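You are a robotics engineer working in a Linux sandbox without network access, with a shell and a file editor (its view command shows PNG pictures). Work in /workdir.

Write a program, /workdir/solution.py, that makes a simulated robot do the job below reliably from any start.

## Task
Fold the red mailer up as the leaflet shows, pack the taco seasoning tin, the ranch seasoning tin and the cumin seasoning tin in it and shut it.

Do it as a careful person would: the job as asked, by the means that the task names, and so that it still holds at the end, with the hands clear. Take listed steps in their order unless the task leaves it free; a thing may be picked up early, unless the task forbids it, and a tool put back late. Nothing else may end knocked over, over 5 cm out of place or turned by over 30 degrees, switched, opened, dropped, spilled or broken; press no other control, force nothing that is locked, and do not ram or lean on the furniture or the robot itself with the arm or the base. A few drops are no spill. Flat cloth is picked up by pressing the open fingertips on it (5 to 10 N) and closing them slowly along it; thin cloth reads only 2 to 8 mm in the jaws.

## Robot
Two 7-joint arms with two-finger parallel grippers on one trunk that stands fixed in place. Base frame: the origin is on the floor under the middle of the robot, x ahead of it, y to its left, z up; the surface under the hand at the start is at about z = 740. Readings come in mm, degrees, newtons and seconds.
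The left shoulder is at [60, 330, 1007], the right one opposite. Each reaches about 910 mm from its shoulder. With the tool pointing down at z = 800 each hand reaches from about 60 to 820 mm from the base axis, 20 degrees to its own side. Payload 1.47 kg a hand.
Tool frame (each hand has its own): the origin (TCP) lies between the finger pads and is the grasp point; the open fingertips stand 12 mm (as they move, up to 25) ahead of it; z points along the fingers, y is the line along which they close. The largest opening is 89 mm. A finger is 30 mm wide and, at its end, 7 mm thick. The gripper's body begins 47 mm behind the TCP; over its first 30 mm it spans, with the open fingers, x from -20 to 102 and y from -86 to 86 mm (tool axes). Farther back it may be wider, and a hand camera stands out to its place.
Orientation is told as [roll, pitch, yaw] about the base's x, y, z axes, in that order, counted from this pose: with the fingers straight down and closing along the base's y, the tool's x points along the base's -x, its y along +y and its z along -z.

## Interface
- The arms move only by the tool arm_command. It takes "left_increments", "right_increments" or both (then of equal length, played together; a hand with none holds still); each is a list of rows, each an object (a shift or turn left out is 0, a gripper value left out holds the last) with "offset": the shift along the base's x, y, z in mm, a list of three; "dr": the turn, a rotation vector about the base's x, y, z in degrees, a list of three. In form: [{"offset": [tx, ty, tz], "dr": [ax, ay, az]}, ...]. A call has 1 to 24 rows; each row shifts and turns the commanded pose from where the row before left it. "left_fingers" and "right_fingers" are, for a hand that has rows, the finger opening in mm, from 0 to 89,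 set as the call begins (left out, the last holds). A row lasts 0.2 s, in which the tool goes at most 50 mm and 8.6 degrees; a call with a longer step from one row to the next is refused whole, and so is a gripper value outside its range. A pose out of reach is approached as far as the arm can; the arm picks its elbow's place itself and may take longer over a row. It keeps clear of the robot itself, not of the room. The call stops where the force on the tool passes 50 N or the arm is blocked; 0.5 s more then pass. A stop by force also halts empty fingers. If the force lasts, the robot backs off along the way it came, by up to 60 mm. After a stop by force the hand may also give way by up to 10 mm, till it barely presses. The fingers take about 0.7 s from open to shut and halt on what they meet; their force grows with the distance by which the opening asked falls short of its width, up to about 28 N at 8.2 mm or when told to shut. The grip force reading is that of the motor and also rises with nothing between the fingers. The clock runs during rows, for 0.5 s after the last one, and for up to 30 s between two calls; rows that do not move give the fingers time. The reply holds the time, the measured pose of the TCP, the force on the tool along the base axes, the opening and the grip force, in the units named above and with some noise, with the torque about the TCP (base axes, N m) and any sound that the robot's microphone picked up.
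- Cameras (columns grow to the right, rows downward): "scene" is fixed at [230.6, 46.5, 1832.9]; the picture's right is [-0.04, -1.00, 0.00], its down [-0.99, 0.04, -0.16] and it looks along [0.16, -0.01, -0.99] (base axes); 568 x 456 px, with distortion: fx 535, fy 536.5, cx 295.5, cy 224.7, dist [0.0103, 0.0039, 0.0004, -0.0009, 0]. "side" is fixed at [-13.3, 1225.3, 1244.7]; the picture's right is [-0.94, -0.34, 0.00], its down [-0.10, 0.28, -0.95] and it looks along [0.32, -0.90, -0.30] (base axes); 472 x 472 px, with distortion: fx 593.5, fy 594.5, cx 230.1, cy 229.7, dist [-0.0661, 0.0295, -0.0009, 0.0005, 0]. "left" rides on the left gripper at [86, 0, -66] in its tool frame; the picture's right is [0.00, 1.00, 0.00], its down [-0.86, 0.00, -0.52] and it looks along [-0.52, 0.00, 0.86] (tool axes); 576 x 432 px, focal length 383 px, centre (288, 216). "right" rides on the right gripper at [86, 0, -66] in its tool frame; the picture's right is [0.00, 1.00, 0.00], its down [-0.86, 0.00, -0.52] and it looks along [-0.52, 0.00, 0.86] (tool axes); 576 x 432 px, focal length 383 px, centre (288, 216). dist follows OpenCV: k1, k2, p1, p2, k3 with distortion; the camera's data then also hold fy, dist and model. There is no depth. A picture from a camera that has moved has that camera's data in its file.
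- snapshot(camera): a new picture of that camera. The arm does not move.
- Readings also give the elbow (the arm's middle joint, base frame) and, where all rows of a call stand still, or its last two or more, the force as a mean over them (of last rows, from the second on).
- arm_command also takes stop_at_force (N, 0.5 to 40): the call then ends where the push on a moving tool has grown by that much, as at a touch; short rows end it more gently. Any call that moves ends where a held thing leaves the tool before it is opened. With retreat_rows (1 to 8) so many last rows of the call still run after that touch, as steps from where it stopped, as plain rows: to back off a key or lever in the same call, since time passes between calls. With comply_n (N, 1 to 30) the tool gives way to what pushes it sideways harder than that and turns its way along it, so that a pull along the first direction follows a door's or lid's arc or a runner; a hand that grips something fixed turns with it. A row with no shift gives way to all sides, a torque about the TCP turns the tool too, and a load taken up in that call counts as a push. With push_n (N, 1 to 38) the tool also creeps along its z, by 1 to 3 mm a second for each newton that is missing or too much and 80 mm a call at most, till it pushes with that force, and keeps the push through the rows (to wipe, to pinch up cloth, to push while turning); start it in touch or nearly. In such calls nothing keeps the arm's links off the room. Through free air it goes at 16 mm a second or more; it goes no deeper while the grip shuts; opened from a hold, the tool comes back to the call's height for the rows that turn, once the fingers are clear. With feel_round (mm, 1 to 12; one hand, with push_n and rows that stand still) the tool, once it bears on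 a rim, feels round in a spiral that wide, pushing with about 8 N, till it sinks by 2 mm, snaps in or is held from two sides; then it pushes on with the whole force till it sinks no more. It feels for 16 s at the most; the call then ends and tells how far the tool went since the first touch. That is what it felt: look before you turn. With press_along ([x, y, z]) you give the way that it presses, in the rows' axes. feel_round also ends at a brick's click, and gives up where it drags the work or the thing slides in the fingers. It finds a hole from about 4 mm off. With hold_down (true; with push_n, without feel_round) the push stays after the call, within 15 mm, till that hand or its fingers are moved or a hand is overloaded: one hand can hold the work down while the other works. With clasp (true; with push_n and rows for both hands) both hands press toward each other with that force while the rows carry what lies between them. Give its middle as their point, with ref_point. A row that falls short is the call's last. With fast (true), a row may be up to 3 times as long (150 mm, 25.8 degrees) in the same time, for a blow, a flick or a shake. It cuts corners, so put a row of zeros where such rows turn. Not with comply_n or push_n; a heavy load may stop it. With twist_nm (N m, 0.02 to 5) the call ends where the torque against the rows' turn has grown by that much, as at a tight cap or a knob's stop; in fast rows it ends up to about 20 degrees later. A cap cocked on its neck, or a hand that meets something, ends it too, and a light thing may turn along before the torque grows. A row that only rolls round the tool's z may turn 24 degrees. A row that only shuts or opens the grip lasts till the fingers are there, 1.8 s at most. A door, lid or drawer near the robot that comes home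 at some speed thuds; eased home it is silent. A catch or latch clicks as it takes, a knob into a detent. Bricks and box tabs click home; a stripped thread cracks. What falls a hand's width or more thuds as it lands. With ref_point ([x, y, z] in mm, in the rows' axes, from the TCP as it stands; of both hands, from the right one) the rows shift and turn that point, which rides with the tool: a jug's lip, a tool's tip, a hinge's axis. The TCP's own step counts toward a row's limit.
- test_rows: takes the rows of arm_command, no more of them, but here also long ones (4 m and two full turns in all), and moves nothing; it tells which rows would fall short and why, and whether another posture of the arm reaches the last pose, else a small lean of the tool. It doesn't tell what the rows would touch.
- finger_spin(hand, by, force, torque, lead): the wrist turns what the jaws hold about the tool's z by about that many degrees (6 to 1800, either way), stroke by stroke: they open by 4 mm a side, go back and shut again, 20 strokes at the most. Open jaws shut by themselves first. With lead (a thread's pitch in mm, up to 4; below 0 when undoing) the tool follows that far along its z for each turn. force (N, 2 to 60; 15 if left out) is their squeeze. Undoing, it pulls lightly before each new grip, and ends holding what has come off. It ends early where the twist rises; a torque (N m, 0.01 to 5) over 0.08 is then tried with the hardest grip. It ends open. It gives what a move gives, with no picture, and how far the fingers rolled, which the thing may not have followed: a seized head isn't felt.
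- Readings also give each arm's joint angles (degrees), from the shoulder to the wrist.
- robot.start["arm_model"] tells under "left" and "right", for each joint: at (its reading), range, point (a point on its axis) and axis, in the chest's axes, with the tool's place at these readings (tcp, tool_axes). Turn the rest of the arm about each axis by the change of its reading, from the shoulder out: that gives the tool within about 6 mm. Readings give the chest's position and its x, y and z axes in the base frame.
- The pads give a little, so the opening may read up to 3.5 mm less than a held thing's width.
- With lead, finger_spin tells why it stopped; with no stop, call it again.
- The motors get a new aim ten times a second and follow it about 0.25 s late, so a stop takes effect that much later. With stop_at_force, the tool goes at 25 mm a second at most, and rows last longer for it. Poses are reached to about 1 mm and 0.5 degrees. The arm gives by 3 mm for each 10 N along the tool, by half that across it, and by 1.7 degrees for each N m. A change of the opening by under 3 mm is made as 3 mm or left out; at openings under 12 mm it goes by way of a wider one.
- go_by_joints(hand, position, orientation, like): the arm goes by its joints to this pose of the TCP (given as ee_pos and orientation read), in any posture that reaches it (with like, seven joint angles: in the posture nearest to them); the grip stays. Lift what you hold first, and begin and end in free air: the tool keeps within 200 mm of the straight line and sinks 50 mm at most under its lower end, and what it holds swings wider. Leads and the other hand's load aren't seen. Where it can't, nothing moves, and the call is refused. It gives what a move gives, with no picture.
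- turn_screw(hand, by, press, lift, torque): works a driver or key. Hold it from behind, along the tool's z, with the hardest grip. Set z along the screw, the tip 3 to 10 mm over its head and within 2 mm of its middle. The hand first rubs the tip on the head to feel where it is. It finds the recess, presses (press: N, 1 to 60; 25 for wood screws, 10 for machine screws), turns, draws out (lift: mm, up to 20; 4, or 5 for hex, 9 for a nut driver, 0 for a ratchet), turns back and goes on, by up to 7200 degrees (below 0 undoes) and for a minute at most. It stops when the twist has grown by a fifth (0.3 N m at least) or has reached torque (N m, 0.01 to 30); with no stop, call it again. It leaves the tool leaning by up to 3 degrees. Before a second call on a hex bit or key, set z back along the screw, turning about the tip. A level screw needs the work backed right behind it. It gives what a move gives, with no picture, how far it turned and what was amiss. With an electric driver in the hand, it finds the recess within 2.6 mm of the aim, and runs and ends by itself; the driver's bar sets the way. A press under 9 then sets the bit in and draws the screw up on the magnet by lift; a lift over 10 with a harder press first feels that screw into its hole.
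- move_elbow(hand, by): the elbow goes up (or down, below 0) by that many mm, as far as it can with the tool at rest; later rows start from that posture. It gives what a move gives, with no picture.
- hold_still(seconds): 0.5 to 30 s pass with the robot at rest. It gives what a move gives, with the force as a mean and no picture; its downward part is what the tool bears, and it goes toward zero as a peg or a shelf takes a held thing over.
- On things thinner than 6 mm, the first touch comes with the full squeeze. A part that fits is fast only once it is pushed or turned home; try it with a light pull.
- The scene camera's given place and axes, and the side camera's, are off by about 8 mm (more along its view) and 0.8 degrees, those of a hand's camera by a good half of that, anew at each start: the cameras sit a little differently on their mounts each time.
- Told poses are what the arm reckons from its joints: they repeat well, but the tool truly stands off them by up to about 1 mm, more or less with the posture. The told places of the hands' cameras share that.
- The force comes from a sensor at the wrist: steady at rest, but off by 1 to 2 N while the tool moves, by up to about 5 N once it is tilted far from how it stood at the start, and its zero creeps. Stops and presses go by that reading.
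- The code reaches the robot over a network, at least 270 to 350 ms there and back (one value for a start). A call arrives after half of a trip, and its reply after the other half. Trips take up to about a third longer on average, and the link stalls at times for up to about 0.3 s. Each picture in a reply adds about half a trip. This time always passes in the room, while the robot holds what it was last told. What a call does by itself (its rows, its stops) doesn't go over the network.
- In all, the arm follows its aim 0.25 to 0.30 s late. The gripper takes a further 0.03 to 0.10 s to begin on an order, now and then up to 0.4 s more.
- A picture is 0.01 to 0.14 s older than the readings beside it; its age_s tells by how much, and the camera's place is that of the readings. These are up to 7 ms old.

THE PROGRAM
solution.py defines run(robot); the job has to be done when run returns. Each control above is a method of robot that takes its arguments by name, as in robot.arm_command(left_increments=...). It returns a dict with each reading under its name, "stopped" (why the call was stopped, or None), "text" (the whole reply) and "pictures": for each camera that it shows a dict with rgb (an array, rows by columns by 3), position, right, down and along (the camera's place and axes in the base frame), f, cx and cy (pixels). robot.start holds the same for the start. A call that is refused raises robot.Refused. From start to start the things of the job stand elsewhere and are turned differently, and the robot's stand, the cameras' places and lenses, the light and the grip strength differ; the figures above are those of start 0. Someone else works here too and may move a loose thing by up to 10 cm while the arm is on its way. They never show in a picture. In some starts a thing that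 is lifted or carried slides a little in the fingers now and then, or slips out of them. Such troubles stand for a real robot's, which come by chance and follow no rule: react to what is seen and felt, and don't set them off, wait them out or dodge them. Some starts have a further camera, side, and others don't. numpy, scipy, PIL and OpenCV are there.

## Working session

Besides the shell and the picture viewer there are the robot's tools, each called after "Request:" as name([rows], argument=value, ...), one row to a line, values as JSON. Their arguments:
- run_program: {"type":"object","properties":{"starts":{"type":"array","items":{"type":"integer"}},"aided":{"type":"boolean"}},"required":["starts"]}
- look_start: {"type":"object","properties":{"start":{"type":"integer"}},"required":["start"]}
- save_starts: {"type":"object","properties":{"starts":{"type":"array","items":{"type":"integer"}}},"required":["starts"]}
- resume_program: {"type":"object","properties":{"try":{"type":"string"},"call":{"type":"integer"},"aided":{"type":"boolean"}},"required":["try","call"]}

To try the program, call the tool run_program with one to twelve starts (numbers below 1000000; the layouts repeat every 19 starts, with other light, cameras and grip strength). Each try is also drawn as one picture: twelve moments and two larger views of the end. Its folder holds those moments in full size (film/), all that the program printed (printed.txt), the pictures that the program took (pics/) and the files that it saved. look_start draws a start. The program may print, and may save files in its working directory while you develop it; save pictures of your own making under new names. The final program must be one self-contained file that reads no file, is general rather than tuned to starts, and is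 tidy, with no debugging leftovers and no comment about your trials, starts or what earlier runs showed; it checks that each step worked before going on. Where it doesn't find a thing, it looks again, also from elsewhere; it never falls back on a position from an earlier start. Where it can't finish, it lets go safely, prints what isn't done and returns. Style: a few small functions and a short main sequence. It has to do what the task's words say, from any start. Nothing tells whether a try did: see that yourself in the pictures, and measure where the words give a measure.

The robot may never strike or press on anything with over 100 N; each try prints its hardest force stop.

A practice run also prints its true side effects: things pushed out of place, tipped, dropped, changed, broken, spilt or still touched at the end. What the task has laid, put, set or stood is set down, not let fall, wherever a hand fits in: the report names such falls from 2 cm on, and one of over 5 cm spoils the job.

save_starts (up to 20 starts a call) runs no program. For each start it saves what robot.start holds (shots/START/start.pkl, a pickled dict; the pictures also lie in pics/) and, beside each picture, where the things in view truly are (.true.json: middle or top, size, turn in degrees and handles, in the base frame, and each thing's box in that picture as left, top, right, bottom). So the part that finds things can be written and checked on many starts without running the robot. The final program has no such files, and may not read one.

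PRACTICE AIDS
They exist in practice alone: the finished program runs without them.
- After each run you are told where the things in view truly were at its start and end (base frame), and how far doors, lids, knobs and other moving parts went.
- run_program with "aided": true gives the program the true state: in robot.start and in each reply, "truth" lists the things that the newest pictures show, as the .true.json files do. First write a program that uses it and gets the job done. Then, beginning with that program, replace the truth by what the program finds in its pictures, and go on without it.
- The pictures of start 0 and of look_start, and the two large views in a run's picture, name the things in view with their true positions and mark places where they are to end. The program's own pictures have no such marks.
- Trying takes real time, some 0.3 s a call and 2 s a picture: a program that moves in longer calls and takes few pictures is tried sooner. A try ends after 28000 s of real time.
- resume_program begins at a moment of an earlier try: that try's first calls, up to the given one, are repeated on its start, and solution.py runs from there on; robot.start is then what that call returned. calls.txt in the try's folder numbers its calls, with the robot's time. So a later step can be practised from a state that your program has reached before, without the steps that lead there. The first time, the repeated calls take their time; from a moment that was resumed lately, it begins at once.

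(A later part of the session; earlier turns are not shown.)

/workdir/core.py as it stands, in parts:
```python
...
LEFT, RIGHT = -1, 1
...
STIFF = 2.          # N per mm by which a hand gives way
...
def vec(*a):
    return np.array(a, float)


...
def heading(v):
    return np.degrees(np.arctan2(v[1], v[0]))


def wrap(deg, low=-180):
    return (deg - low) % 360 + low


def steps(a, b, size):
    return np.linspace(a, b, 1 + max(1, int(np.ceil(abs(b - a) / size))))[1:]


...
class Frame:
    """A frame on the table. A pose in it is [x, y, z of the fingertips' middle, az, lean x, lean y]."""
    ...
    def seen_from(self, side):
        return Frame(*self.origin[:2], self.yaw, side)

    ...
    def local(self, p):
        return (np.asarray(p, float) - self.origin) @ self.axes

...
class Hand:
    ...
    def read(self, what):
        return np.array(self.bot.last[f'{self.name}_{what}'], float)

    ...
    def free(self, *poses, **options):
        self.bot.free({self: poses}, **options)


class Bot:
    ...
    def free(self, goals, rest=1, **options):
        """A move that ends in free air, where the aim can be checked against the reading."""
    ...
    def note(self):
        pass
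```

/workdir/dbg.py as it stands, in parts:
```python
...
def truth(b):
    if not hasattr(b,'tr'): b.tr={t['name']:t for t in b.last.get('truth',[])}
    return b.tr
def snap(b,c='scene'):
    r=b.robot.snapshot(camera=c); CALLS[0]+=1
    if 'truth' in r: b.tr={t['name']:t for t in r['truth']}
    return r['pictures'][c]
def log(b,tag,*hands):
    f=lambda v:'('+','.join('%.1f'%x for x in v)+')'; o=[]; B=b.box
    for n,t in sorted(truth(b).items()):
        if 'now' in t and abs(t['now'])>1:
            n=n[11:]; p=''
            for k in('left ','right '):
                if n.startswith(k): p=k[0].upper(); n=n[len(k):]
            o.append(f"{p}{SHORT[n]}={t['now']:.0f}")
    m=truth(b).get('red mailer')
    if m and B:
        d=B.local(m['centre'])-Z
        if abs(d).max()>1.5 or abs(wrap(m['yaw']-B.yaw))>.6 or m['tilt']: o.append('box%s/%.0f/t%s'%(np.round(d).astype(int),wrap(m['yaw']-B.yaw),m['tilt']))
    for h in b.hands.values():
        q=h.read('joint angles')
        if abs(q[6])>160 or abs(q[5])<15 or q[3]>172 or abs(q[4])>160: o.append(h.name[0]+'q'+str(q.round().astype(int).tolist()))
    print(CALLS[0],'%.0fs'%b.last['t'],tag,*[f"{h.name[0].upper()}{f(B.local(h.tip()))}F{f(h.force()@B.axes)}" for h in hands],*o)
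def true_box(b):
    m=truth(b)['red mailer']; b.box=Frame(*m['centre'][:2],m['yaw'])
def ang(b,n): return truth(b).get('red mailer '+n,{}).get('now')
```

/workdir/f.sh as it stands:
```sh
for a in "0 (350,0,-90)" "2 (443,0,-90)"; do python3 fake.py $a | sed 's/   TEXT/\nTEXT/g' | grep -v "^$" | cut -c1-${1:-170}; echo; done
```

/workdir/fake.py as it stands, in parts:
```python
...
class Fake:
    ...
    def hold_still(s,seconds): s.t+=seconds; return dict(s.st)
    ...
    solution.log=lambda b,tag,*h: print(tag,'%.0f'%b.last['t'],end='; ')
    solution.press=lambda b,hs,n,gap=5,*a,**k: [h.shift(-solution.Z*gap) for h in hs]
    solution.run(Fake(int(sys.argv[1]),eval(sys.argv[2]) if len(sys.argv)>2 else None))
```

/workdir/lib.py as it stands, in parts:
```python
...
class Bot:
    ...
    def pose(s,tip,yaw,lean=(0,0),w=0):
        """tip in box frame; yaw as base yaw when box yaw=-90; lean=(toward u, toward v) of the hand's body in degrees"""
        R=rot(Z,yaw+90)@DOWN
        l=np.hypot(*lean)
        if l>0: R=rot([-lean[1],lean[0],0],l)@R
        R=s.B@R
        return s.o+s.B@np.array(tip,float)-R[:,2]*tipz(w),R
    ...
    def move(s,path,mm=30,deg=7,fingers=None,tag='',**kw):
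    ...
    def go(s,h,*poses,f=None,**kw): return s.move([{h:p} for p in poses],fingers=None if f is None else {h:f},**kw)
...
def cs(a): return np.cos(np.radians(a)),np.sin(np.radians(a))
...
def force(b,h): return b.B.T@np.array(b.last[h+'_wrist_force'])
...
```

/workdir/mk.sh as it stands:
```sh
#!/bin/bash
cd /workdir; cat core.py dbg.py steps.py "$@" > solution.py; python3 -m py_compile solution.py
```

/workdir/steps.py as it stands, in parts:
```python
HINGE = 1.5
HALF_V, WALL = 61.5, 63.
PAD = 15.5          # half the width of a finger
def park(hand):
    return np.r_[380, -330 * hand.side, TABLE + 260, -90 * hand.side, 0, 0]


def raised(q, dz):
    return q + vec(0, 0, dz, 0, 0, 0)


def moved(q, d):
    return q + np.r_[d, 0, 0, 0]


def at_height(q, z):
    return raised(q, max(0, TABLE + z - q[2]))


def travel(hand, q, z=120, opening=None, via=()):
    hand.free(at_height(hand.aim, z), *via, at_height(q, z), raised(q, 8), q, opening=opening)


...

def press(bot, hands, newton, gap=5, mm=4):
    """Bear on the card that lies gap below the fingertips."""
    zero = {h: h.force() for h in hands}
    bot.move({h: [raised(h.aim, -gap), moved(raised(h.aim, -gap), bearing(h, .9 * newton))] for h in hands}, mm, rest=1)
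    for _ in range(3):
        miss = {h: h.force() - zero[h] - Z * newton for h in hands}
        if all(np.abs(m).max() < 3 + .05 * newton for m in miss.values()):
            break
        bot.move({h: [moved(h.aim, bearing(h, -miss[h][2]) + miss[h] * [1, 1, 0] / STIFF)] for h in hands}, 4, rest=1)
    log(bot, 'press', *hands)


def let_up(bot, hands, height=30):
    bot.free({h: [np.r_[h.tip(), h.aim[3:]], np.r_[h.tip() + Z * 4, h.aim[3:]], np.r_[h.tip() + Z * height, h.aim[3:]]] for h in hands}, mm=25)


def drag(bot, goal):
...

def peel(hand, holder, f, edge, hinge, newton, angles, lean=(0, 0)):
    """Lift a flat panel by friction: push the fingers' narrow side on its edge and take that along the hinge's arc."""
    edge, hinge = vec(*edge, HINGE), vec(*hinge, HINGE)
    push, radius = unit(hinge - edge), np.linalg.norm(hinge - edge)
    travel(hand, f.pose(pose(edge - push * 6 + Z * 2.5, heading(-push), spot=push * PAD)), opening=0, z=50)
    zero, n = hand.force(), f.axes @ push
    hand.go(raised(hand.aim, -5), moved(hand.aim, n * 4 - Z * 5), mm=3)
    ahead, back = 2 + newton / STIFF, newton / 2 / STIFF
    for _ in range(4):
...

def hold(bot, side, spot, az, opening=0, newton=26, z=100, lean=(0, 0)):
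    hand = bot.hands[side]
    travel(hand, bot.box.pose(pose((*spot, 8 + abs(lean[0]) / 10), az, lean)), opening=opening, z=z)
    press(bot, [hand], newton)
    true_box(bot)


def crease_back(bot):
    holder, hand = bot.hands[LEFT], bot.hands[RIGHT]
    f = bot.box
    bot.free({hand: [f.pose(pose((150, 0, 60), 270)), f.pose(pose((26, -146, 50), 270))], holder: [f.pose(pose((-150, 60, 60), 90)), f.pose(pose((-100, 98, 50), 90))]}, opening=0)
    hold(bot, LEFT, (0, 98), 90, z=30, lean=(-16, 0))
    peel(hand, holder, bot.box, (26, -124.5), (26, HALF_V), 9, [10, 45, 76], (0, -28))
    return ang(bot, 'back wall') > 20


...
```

```bash
cd /workdir; cp steps.py steps_v26.py; python3 - <<'E'
s=open('steps.py').read()
a=s.index('def peel('); b=s.index('def hold(')
s=s[:a]+'''def bite(hand, q, n, newton, holder=None):
    """Push the fingers' narrow side along n on the edge of a flat panel, which they would just touch at q."""
    travel(hand, moved(q, Z * 4 - n * 6), opening=0, z=50)
    zero = hand.force()
    hand.go(raised(hand.aim, -5), moved(hand.aim, n * 4 - Z * 5), mm=3)
    ahead, goals = 2 + newton / STIFF, {holder: [moved(holder.aim, -n * newton / 2 / STIFF)]} if holder else {}
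    for _ in range(5):
        hand.bot.move({hand: [moved(hand.aim, n * ahead + Z * ((hand.force() - zero)[2] - 1.5) / STIFF)], **goals}, 3, rest=1)
        log(hand.bot, 'push', *hand.bot.hands.values())
        ahead, goals = (newton + .4 * max(0, (hand.force() - zero)[2]) + (hand.force() - zero) @ n) / STIFF, {}
        if ahead < .8 and (hand.force() - zero)[2] < 6:
            break
        ahead *= 1 if holder else 1.6
    return hand.aim[:3] - q[:3]


'''+s[b:]
a=s.index('def crease_back(')
s=s[:a]+'''def crease_back(bot, newton=9):
    holder, hand = bot.hands[LEFT], bot.hands[RIGHT]
    f = bot.box
    bot.free({hand: [f.pose(pose((150, 0, 60), 270)), f.pose(pose((26, -146, 50), 270))], holder: [f.pose(pose((-150, 60, 60), 90)), f.pose(pose((-100, 98, 50), 90))]}, opening=0)
    hold(bot, LEFT, (0, 98), 90, z=30, lean=(-16, 0))
    f = bot.box

    def edge(a):
        c, s = cs(a)
        lean = np.interp(a, [22, 60], [0, 28])
        v = HALF_V - 186 * c - np.interp(a, [25, 50], [0, newton / STIFF]) - 14 * np.tan(np.radians(lean))
        return f.pose(pose((26, v, 186 * s - np.interp(a, [0, 25, 55], [0, 3, 14])), 270, (0, -lean), (0, PAD, 0)))
    lead = bite(hand, edge(0), f.axes @ Y, newton, holder)
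    hand.go(*[moved(edge(a), lead) for a in np.r_[steps(0, 10, 1), steps(10, 76, 2.8)]])
    log(bot, 'lifted', hand, holder)
    hand.free(*map(edge, steps(76, 38, 5.5)), moved(edge(38), f.axes @ Y * -50), mm=20)
    log(bot, 'creased', hand, holder)
    return ang(bot, 'back wall') > 20


def fold_front(bot, most=126):
    holder, hand, f = bot.hands[LEFT], bot.hands[RIGHT], bot.box
    ramp = lambda v, z, u=26: f.pose(pose((u, v, z), 270, (0, -32), (0, PAD, 0)))
    hand.free(ramp(-150, 100), ramp(-140, 24), ramp(-107, 24))
    let_up(bot, [holder], 50)
    holder.free(f.pose(pose((12, 15, 55), 165)), f.pose(pose((12, 15, 42), 165)))
    zero = holder.force()
    holder.go(f.pose(pose((12, 15, 28), 165)), f.pose(pose((12, 10, 8), 165)), mm=4)
    press(bot, [holder], 23, zero=zero)
    log(bot, 'down', hand, holder)

    def front(a):
        c, s = cs(a)
        r = np.interp(a, [35, 75], [WALL, WALL - 12])
        q = ramp(-HALF_V - r * c - HINGE * s + np.interp(a, [35, 60], [6, 0]), HINGE + r * s - np.interp(a, [35, 60], [12, 0]), np.interp(a, [60, 120], [26, 70]))
        return raised(q, np.interp(a, [100, 135], [0, 9]))
    hand.go(*map(front, steps(35, most, 7)), mm=15, rest=3)
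    log(bot, 'front', hand, holder)
    hand.free(*map(front, steps(most, 50, 15)), ramp(-125, 60, 70), f.pose(pose((130, -90, 130), 270)), f.pose(pose((280, 100, 130), 250)), f.pose(pose((280, 130, 130), 0)), f.pose(pose((260, 200, 110), 0, (40, 0))))
    log(bot, 'front set', hand)
    return True


def fold_back(bot, most=143, wait=0):
    hand, holder = bot.hands[RIGHT], bot.hands[LEFT]
    let_up(bot, [holder], 90)
    hold(bot, LEFT, (-213, 0), 180, opening=80, newton=24, z=90)
    f = bot.box

    def edge(a):
        c, s = cs(a)
        r = np.interp(a, [80, 105], [242, 228])
        return f.pose(pose((72, HALF_V + r * c + 9, r * s - np.interp(a, [25, 60, 90, 120], [24, 12, 8, -12])), 0, (40, 0)))

    def face(r, a):
        c, s = cs(a)
        return f.pose(pose((70, HALF_V + r * c + HINGE * s, HINGE + r * s - HINGE * c), 0, (0, 18), (0, -6, 0)))
    hand.free(moved(edge(22), f.axes @ vec(110, 8, 0)), moved(edge(22), f.axes @ vec(0, 8, 0)))
    hand.go(*map(edge, steps(22, 124, 6)), face(170, 122), face(110, 121), face(60, 120), *[face(60, a) for a in steps(120, most, 5)], mm=28, rest=1)
    log(bot, 'back max', hand, holder)
    for k in range(0, wait, 30):
        bot.last = bot.robot.hold_still(seconds=min(30, wait - k)); bot.note()
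        log(bot, 'back max', hand, holder)
    hand.free(face(60, 120), face(110, 120), face(170, 120), *map(edge, steps(124, 70, 8)), f.pose(pose((230, 130, 190), 0, (30, 0))), mm=32)
    log(bot, 'back set', hand)


def grip_front(bot):
    hand, f = bot.hands[RIGHT], bot.box
    at = lambda u, v, z: f.pose(pose((u, v, z), 0, (10, 0)))
    hand.free(at(200, -75, 130), at(70, -75, 100), at(70, -75, 40), at(70, -HALF_V, 26), opening=70)
    hand.go(hand.aim, opening=0, rest=2)
    log(bot, 'gripped %.1f' % hand.read('width'), *bot.hands.values())


def fold_ears(bot, side, wait=0):
    f, hand = bot.box.seen_from(side), bot.hands[side]
    behind = 64 * cs(back_angle(bot))[0] + 26
    for end in (1, -1):
        outward = np.array([36, 36, 30, 14, 2, 0]) * (end > 0)
        inward = (0, 4, 16, 22, 22, 24) if end > 0 else (0, 0, 0, 4, 12, 18)
        spots = (142, -behind if end > 0 else -36, 20), (142, 0, 18), (136, 22, 16), (115, 32, 16), (85, 33, 15), (68, 24, 14)
        way = [f.pose(pose((u, end * (HALF_V - d), z), 0, (out, -end * lean))) for (u, d, z), out, lean in zip(spots, outward, inward)]
        hand.free(*([f.pose(pose((215, 20, 50), 0, (20, 0))), moved(way[0], f.axes @ vec(65, 0, 10))] if end > 0 else [at_height(way[0], 80)]), way[0], opening=0)
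        for part in (way[1:3], way[3:5], way[5:]):
            hand.go(*part, mm=12)
            log(bot, f'ear {end}', hand)
        if wait:
            bot.last = bot.robot.hold_still(seconds=wait); bot.note()
        hand.free(way[4], way[3], f.pose(pose((145, end * 15, 30), 0, (10, -10 * (end > 0)))), f.pose(pose((175, end * 5, 80))), mm=25)
        log(bot, 'ear set', hand)


def fold_side(bot, side, newton=10, v=-8):
    f, hand = bot.box.seen_from(side), bot.hands[side]
    corner = lambda u, z, lean=0: f.pose(pose((u, v, z), 180, (lean, 0), (-PAD, 0, 0)))
    middle = lambda u, z, az=270: f.pose(pose((u, v, z), az))
    n = -f.axes @ X
    hand.free(f.pose(pose((270, -20, 70))), f.pose(pose((270, v, 70), 180)))
    lead = bite(hand, corner(235, 0), n, newton)
    print('lead', lead @ f.axes)
    lift = [(234.8, 3), (234.5, 6), (234.1, 9), (233.5, 12), (232.4, 16), (231, 20), (229, 24), (226.5, 28), (220, 38, 8), (211, 50, 18)]
    hand.go(*[moved(corner(*p), lead * np.interp(p[1], [20, 50], [1, 0])) for p in lift])
    log(bot, 'peeled', *bot.hands.values())
    hand.go(corner(190, 68, 25), corner(165, 84, 25), corner(138, 93, 20), mm=15)
    log(bot, 'rising', *bot.hands.values())
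    hand.go(corner(110, 98, 10), corner(88, 100), middle(90, 96, 225), middle(83, 88), mm=15)
    log(bot, 'up', *bot.hands.values())
    snap(bot, hand.name)
    for opening, way in ((52, [(83, 88), (83, 64)]), (52, [(83, 48), (89, 40)]), (40, [(89, 38), (91, 28), (96, 22)]), (26, [(96, 20), (100, 13)]), (0, [(100, 13)])):
        hand.go(*[middle(*p) for p in way], opening=opening, mm=8, rest=2 * (opening == 0))
        log(bot, 'roll %.1f' % hand.read('width'), *bot.hands.values())
    snap(bot, hand.name)


def let_go(bot, side):
    hand = bot.hands[side]
    hand.free(hand.aim, hand.aim, raised(hand.aim, 90), opening=36)


def run(robot):
    bot = Bot(robot)
    left, right = bot.hands[LEFT], bot.hands[RIGHT]
    true_box(bot); x = int(bot.box.origin[0])
    bot.free({h: [at_height(h.aim, 200), park(h)] for h in (left, right)})
    edge = {448: 268, 385: 282, 394: 230, 348: 185, 512: 330, 350: 185, 433: 268, 443: 330, 481: 305}[x]
    goal = Frame(edge + (113 if edge >= 290 else 165), 0, -90)
    for _ in range(3):
        if np.linalg.norm(goal.origin - bot.box.origin) < 15 and abs(wrap(goal.yaw - bot.box.yaw)) < 3.5:
            break
        drag(bot, goal)
        true_box(bot)
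    if not crease_back(bot) or not fold_front(bot):
        return
    fold_back(bot, wait={512: 60, 481: 30, 448: 10}.get(x, 0))
    grip_front(bot)
    let_up(bot, [left], 50)
    true_box(bot)
    fold_ears(bot, LEFT, 3 * (x != 481))
    fold_side(bot, LEFT)
    let_go(bot, RIGHT)
    log(bot, 'end', left, right)
    snap(bot); snap(bot, 'right')
'''
s=s.replace('''def press(bot, hands, newton, gap=5, mm=4):
    """Bear on the card that lies gap below the fingertips."""
    zero = {h: h.force() for h in hands}''','''def press(bot, hands, newton, gap=5, mm=4, zero=None):
    """Bear on the card that lies gap below the fingertips."""
    zero = {h: h.force() if zero is None else zero for h in hands}''')
open('steps.py','w').write(s)
d=open('dbg.py').read()
d+='''def back_angle(b):
    T=truth(b)
    if 'red mailer back wall' in T: return T['red mailer back wall']['now']
    for n in ('lid','left lid wing','right lid wing','tuck flap'):
        if 'red mailer '+n in T:
            p=b.box.local(T['red mailer '+n]['centre']); return heading((p[1]-61.5,p[2]-1.5))
    return 70.
'''
d=d.replace("    m=truth(b).get('red mailer')\n    if m and B","    if B and 'red mailer back wall' not in truth(b): o.append('B~%.0f'%back_angle(b))\n    m=truth(b).get('red mailer')\n    if m and B")
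open('dbg.py','w').write(d)
E
sed -i 's/solution.press=lambda b,hs,n,gap=5/solution.press=lambda b,hs,n,gap=5/' fake.py; ./mk.sh; ./f.sh 220
```

```text
push 28; push 29; push 31; push 32; push 34; lifted 43; creased 46; down 58; front 62; front set 76; back max 94; back set 100; gripped 0.0 106; ear 1 113; 
TEXT left near limit row 0 [379. 139. 777.] [ 31.   3.   4. 153. 117.  11.   9.]
ear 1 115; 
TEXT arms 114 [[113, 172, 1254], [282, -8, 1004], [317, 68, 913]] [[76, -312, 1304], [221, -152, 1027], [288, -100, 937]]
ear 1 116; 
TEXT arms 114 [[113, 172, 1254], [282, -8, 1004], [317, 68, 913]] [[76, -312, 1304], [221, -152, 1027], [288, -100, 937]]
TEXT left near limit row 1 [370. 103. 778.] [ 75.  14. -24. 140. 139. -10.   1.]
ear set 122; ear -1 126; ear -1 128; ear -1 130; ear set 135; push 148; push 150; push 151; push 153; push 155; lead [-3.70000000e+01 -8.21565038e-15 -4.75000000e+00]
peeled 158; rising 160; up 164; roll 52.0 167; roll 52.0 168; roll 40.0 170; roll 26.0 171; roll 0.0 173; end 176; 

push 28; push 29; push 31; push 32; push 34; lifted 43; creased 46; down 58; front 62; front set 76; back max 94; back set 101; gripped 0.0 106; ear 1 113; 
TEXT left near limit row 1 [468. 130. 777.] [ 29.  14.   4. 139.  98.   4.  25.]
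ear 1 115; 
TEXT left near limit row 0 [467.  77. 777.] [ 87.  25. -45. 142.  27.   3. 110.]
ear 1 116; 
TEXT left near limit row 0 [467.  77. 777.] [ 87.  25. -45. 142.  27.   3. 110.]
TEXT left near limit row 0 [462.  86. 777.] [ 82.  21. -43. 144.  21.   2. 113.]
ear set 122; ear -1 126; ear -1 128; ear -1 130; ear set 135; push 148; push 150; push 151; push 153; push 155; lead [-3.70000000e+01 -8.21565038e-15 -4.75000000e+00]
peeled 158; rising 160; up 165; roll 52.0 167; roll 52.0 168; roll 40.0 170; roll 26.0 172; roll 0.0 173; end 176; 
```

```bash
cd /workdir; python3 - <<'E'
s=open('steps.py').read()
a=s.index('def fold_ears('); b=s.index('def fold_side(')
s=s[:a]+'''def fold_ears(bot, side, wait=0):
    f, hand = bot.box.seen_from(side), bot.hands[side]
    behind = 64 * cs(back_angle(bot))[0] + 24
    hand.free(at_height(hand.aim, 70), f.pose(pose((280, 0, 80), hand.side * 0 + 180)), f.pose(pose((240, 40, 60), 270, (30, 0))), opening=0)
    for end in (1, -1):
        outward = np.array([45, 45, 45, 42, 25, 8, 0, 0]) * (1 if end > 0 else .3)
        inward = (0, 0, 0, 0, 7, 10, 11, 12) if end > 0 else (0, 0, 0, 0, 0, 0, 3, 5)
        spots = (148, -behind if end > 0 else -28, 22), (148, -16, 20), (146, 8, 18), (130, 25, 18), (108, 44, 16), (84, 54, 14), (71, 45, 12), (62, 34, 12)
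        way = [f.pose(pose((u, end * (HALF_V - d), z), 270, (out, -end * lean))) for (u, d, z), out, lean in zip(spots, outward, inward)]
        hand.free(moved(way[0], f.axes @ vec(60, 0, 10)), way[0])
        for part in (way[1:4], way[4:6], way[6:]):
            hand.go(*part, mm=12)
            log(bot, f'ear {end}', hand)
        if wait:
            bot.last = bot.robot.hold_still(seconds=wait); bot.note()
        hand.free(way[6], way[5], way[4], f.pose(pose((150, end * 10, 24), 270, (25, 0))), f.pose(pose((200, -15, 40), 270, (20, 0))), mm=25)
        log(bot, 'ear set', hand)


'''+s[b:]
s=s.replace("hand.side * 0 + 180","180")
open('steps.py','w').write(s)
E
./mk.sh; ./f.sh 220
```

```text
push 28; push 29; push 31; push 32; push 34; lifted 43; creased 46; down 58; front 62; front set 76; back max 94; back set 100; gripped 0.0 106; 
TEXT left near limit row 9 [376. 262. 830.] [   7.  -14.   -4.  158.   30.   39. -169.]
TEXT left near limit row 0 [416. 243. 811.] [  86.  -43.  -96.  151.  -15.   31. -175.]
ear 1 122; ear 1 124; ear 1 126; ear set 132; ear -1 137; ear -1 139; ear -1 140; ear set 147; push 167; push 168; push 170; push 172; push 174; lead [-3.70000000e+01 -8.21565038e-15 -4.75000000e+00]
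peeled 177; rising 179; up 183; roll 52.0 185; roll 52.0 187; roll 40.0 189; roll 26.0 190; roll 0.0 192; end 194; 

push 28; push 29; push 31; push 32; push 34; lifted 43; creased 46; down 58; front 62; front set 76; back max 94; back set 101; gripped 0.0 106; 
TEXT left near limit row 9 [469. 262. 830.] [   3.    3.   -1.  139.   30.   41. -169.]
TEXT left near limit row 0 [509. 243. 811.] [ -68.   36.   66.  133.    4.   35. -175.]
TEXT left near limit row 0 [550. 165. 779.] [ -58.   60.   64.  123.  -14.   29. -175.]
ear 1 123; 
TEXT left near limit row 0 [472. 137. 777.] [ -57.   44.   65.  142.  -10.   14. -171.]
ear 1 125; ear 1 126; 
TEXT left near limit row 2 [446.  87. 778.] [  24.   13.    8.  143.   -0.   12. -149.]
ear set 133; ear -1 137; ear -1 139; ear -1 141; 
TEXT left near limit row 4 [428. 128. 782.] [  20.    9.    7.  143.   27.   24. -175.]
ear set 147; 
TEXT left near limit row 0 [428. 210. 804.] [  -8.    2.   20.  148.   36.   32. -175.]
push 167; push 169; push 170; push 172; push 174; lead [-3.70000000e+01 -8.21565038e-15 -4.75000000e+00]
peeled 177; rising 179; up 183; roll 52.0 186; roll 52.0 187; roll 40.0 189; roll 26.0 191; roll 0.0 192; end 195; 
```

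```bash
cd /workdir; python3 - <<'E'
s=open('steps.py').read()
a=s.index('def fold_ears('); b=s.index('def fold_side(')
t=s[a:b].replace(', 270,',', 245,').replace("(0, 0, 0, 0, 7, 10, 11, 12)","(0, 0, 0, 0, 1, 7, 10, 11)")
t=t.replace("way = [f.pose(pose((u, end * (HALF_V - d), z), 245, (out,","way = [f.pose(pose((u, end * (HALF_V - d), z), np.interp(u, [70, 140], [265, 245]), (out,")
s=s[:a]+t+s[b:]
open('steps.py','w').write(s)
E
./mk.sh; ./f.sh 220
```

```text
push 28; push 29; push 31; push 32; push 34; lifted 43; creased 46; down 58; front 62; front set 76; back max 94; back set 100; gripped 0.0 106; 
TEXT left near limit row 9 [383. 257. 826.] [   5.  -10.   -4.  156.   38.   41. -173.]
TEXT left near limit row 0 [416. 243. 811.] [  12.    2.  -14.  148.   53.   46. -175.]
TEXT left near limit row 0 [458. 165. 779.] [ -62.   40.   66.  142.   24.   22. -175.]
ear 1 122; 
TEXT left near limit row 0 [380. 137. 777.] [ -69.   39.   75.  159.   -7.    8. -152.]
ear 1 124; ear 1 126; 
TEXT left near limit row 2 [355.  87. 778.] [  31.    3.    9.  156.    7.   11. -138.]
ear set 132; 
TEXT left near limit row 1 [260. 214. 796.] [  22.  -32.    4.  180.   29.   30. -155.]
ear -1 136; ear -1 138; ear -1 140; 
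TEXT left near limit row 5 [337. 144. 784.] [  34.   -5.   -3.  161.   49.   21. -173.]
ear set 146; push 166; push 167; push 169; push 171; push 172; lead [-3.70000000e+01 -8.21565038e-15 -4.75000000e+00]
peeled 175; rising 178; up 182; roll 52.0 184; roll 52.0 186; roll 40.0 188; roll 26.0 189; roll 0.0 191; end 193; 

push 28; push 29; push 31; push 32; push 34; lifted 43; creased 46; down 58; front 62; front set 76; back max 94; back set 101; gripped 0.0 106; 
TEXT left near limit row 9 [476. 257. 826.] [   1.    6.   -1.  137.   38.   43. -172.]
TEXT left near limit row 0 [509. 243. 811.] [ -29.   17.   28.  130.   41.   44. -175.]
TEXT left near limit row 0 [550. 165. 779.] [ -46.   44.   53.  122.   22.   31. -175.]
ear 1 122; 
TEXT left near limit row 0 [473. 137. 777.] [ -47.   33.   61.  139.   24.   19. -175.]
ear 1 124; ear 1 126; 
TEXT left near limit row 4 [456. 108. 778.] [  15.   14.   12.  139.   40.   21. -175.]
ear set 132; 
TEXT left near limit row 0 [391. 211. 799.] [  10.   -4.    5.  155.   35.   29. -171.]
ear -1 136; ear -1 138; ear -1 140; 
TEXT left near limit row 5 [430. 144. 784.] [  22.    8.    0.  144.   42.   27. -173.]
ear set 146; push 166; push 167; push 169; push 171; push 173; lead [-3.70000000e+01 -8.21565038e-15 -4.75000000e+00]
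peeled 176; rising 178; up 182; roll 52.0 184; roll 52.0 186; roll 40.0 188; roll 26.0 189; roll 0.0 191; end 193; 
```

```bash
cd /workdir; python3 - <<'E'
s=open('steps.py').read()
a=s.index('def fold_ears('); b=s.index('def fold_side(')
s=s[:a]+'''def fold_ears(bot, side, wait=0):
    f, hand = bot.box.seen_from(side), bot.hands[side]
    behind = HALF_V + 64 * cs(back_angle(bot))[0] + 28
    at = lambda u, v, z, out=0, back=0: f.pose(pose((u, v, z), 0, (out, back)))
    back = [at(142, behind, 24, 36), at(142, 62, 22, 36), at(136, 40, 20, 36), at(122, 20, 18, 30), at(100, 11, 16, 12, -3), at(80, 10, 14, 0, -4), at(67, 19, 14, 0, -7)]
    front = [at(142, -92, 20), at(142, -62, 18), at(136, -40, 16), at(118, -28, 14), at(100, -24, 14, 0, 6), at(84, -27, 13, 0, 12), at(68, -37, 12, 0, 18)]
    for way, before in ((back, [at(215, 20, 50, 20), at(210, behind, 34, 36)]), (front, [at(185, -40, 50), at(185, -92, 24)])):
        hand.free(*before, way[0], opening=0)
        for part in (way[1:3], way[3:5], way[5:]):
            hand.go(*part, mm=12)
            log(bot, 'ear', hand)
        if wait:
            bot.last = bot.robot.hold_still(seconds=wait); bot.note()
        hand.free(way[5], way[4], way[3], at(150, 0, 30, 15), mm=25)
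        log(bot, 'ear set', hand)


'''+s[b:]
open('steps.py','w').write(s)
E
./mk.sh; ./f.sh 220
```

```text
push 28; push 29; push 31; push 32; push 34; lifted 43; creased 46; down 58; front 62; front set 76; back max 94; back set 100; gripped 0.0 106; ear 113; ear 115; ear 117; ear set 122; ear 126; ear 128; ear 130; ear set 
peeled 158; rising 160; up 164; roll 52.0 167; roll 52.0 168; roll 40.0 170; roll 26.0 171; roll 0.0 173; end 176; 

push 28; push 29; push 31; push 32; push 34; lifted 43; creased 46; down 58; front 62; front set 76; back max 94; back set 101; gripped 0.0 106; ear 113; ear 115; ear 117; ear set 122; ear 127; ear 128; ear 130; ear set 
peeled 158; rising 160; up 165; roll 52.0 167; roll 52.0 168; roll 40.0 170; roll 26.0 172; roll 0.0 173; end 176; 
```

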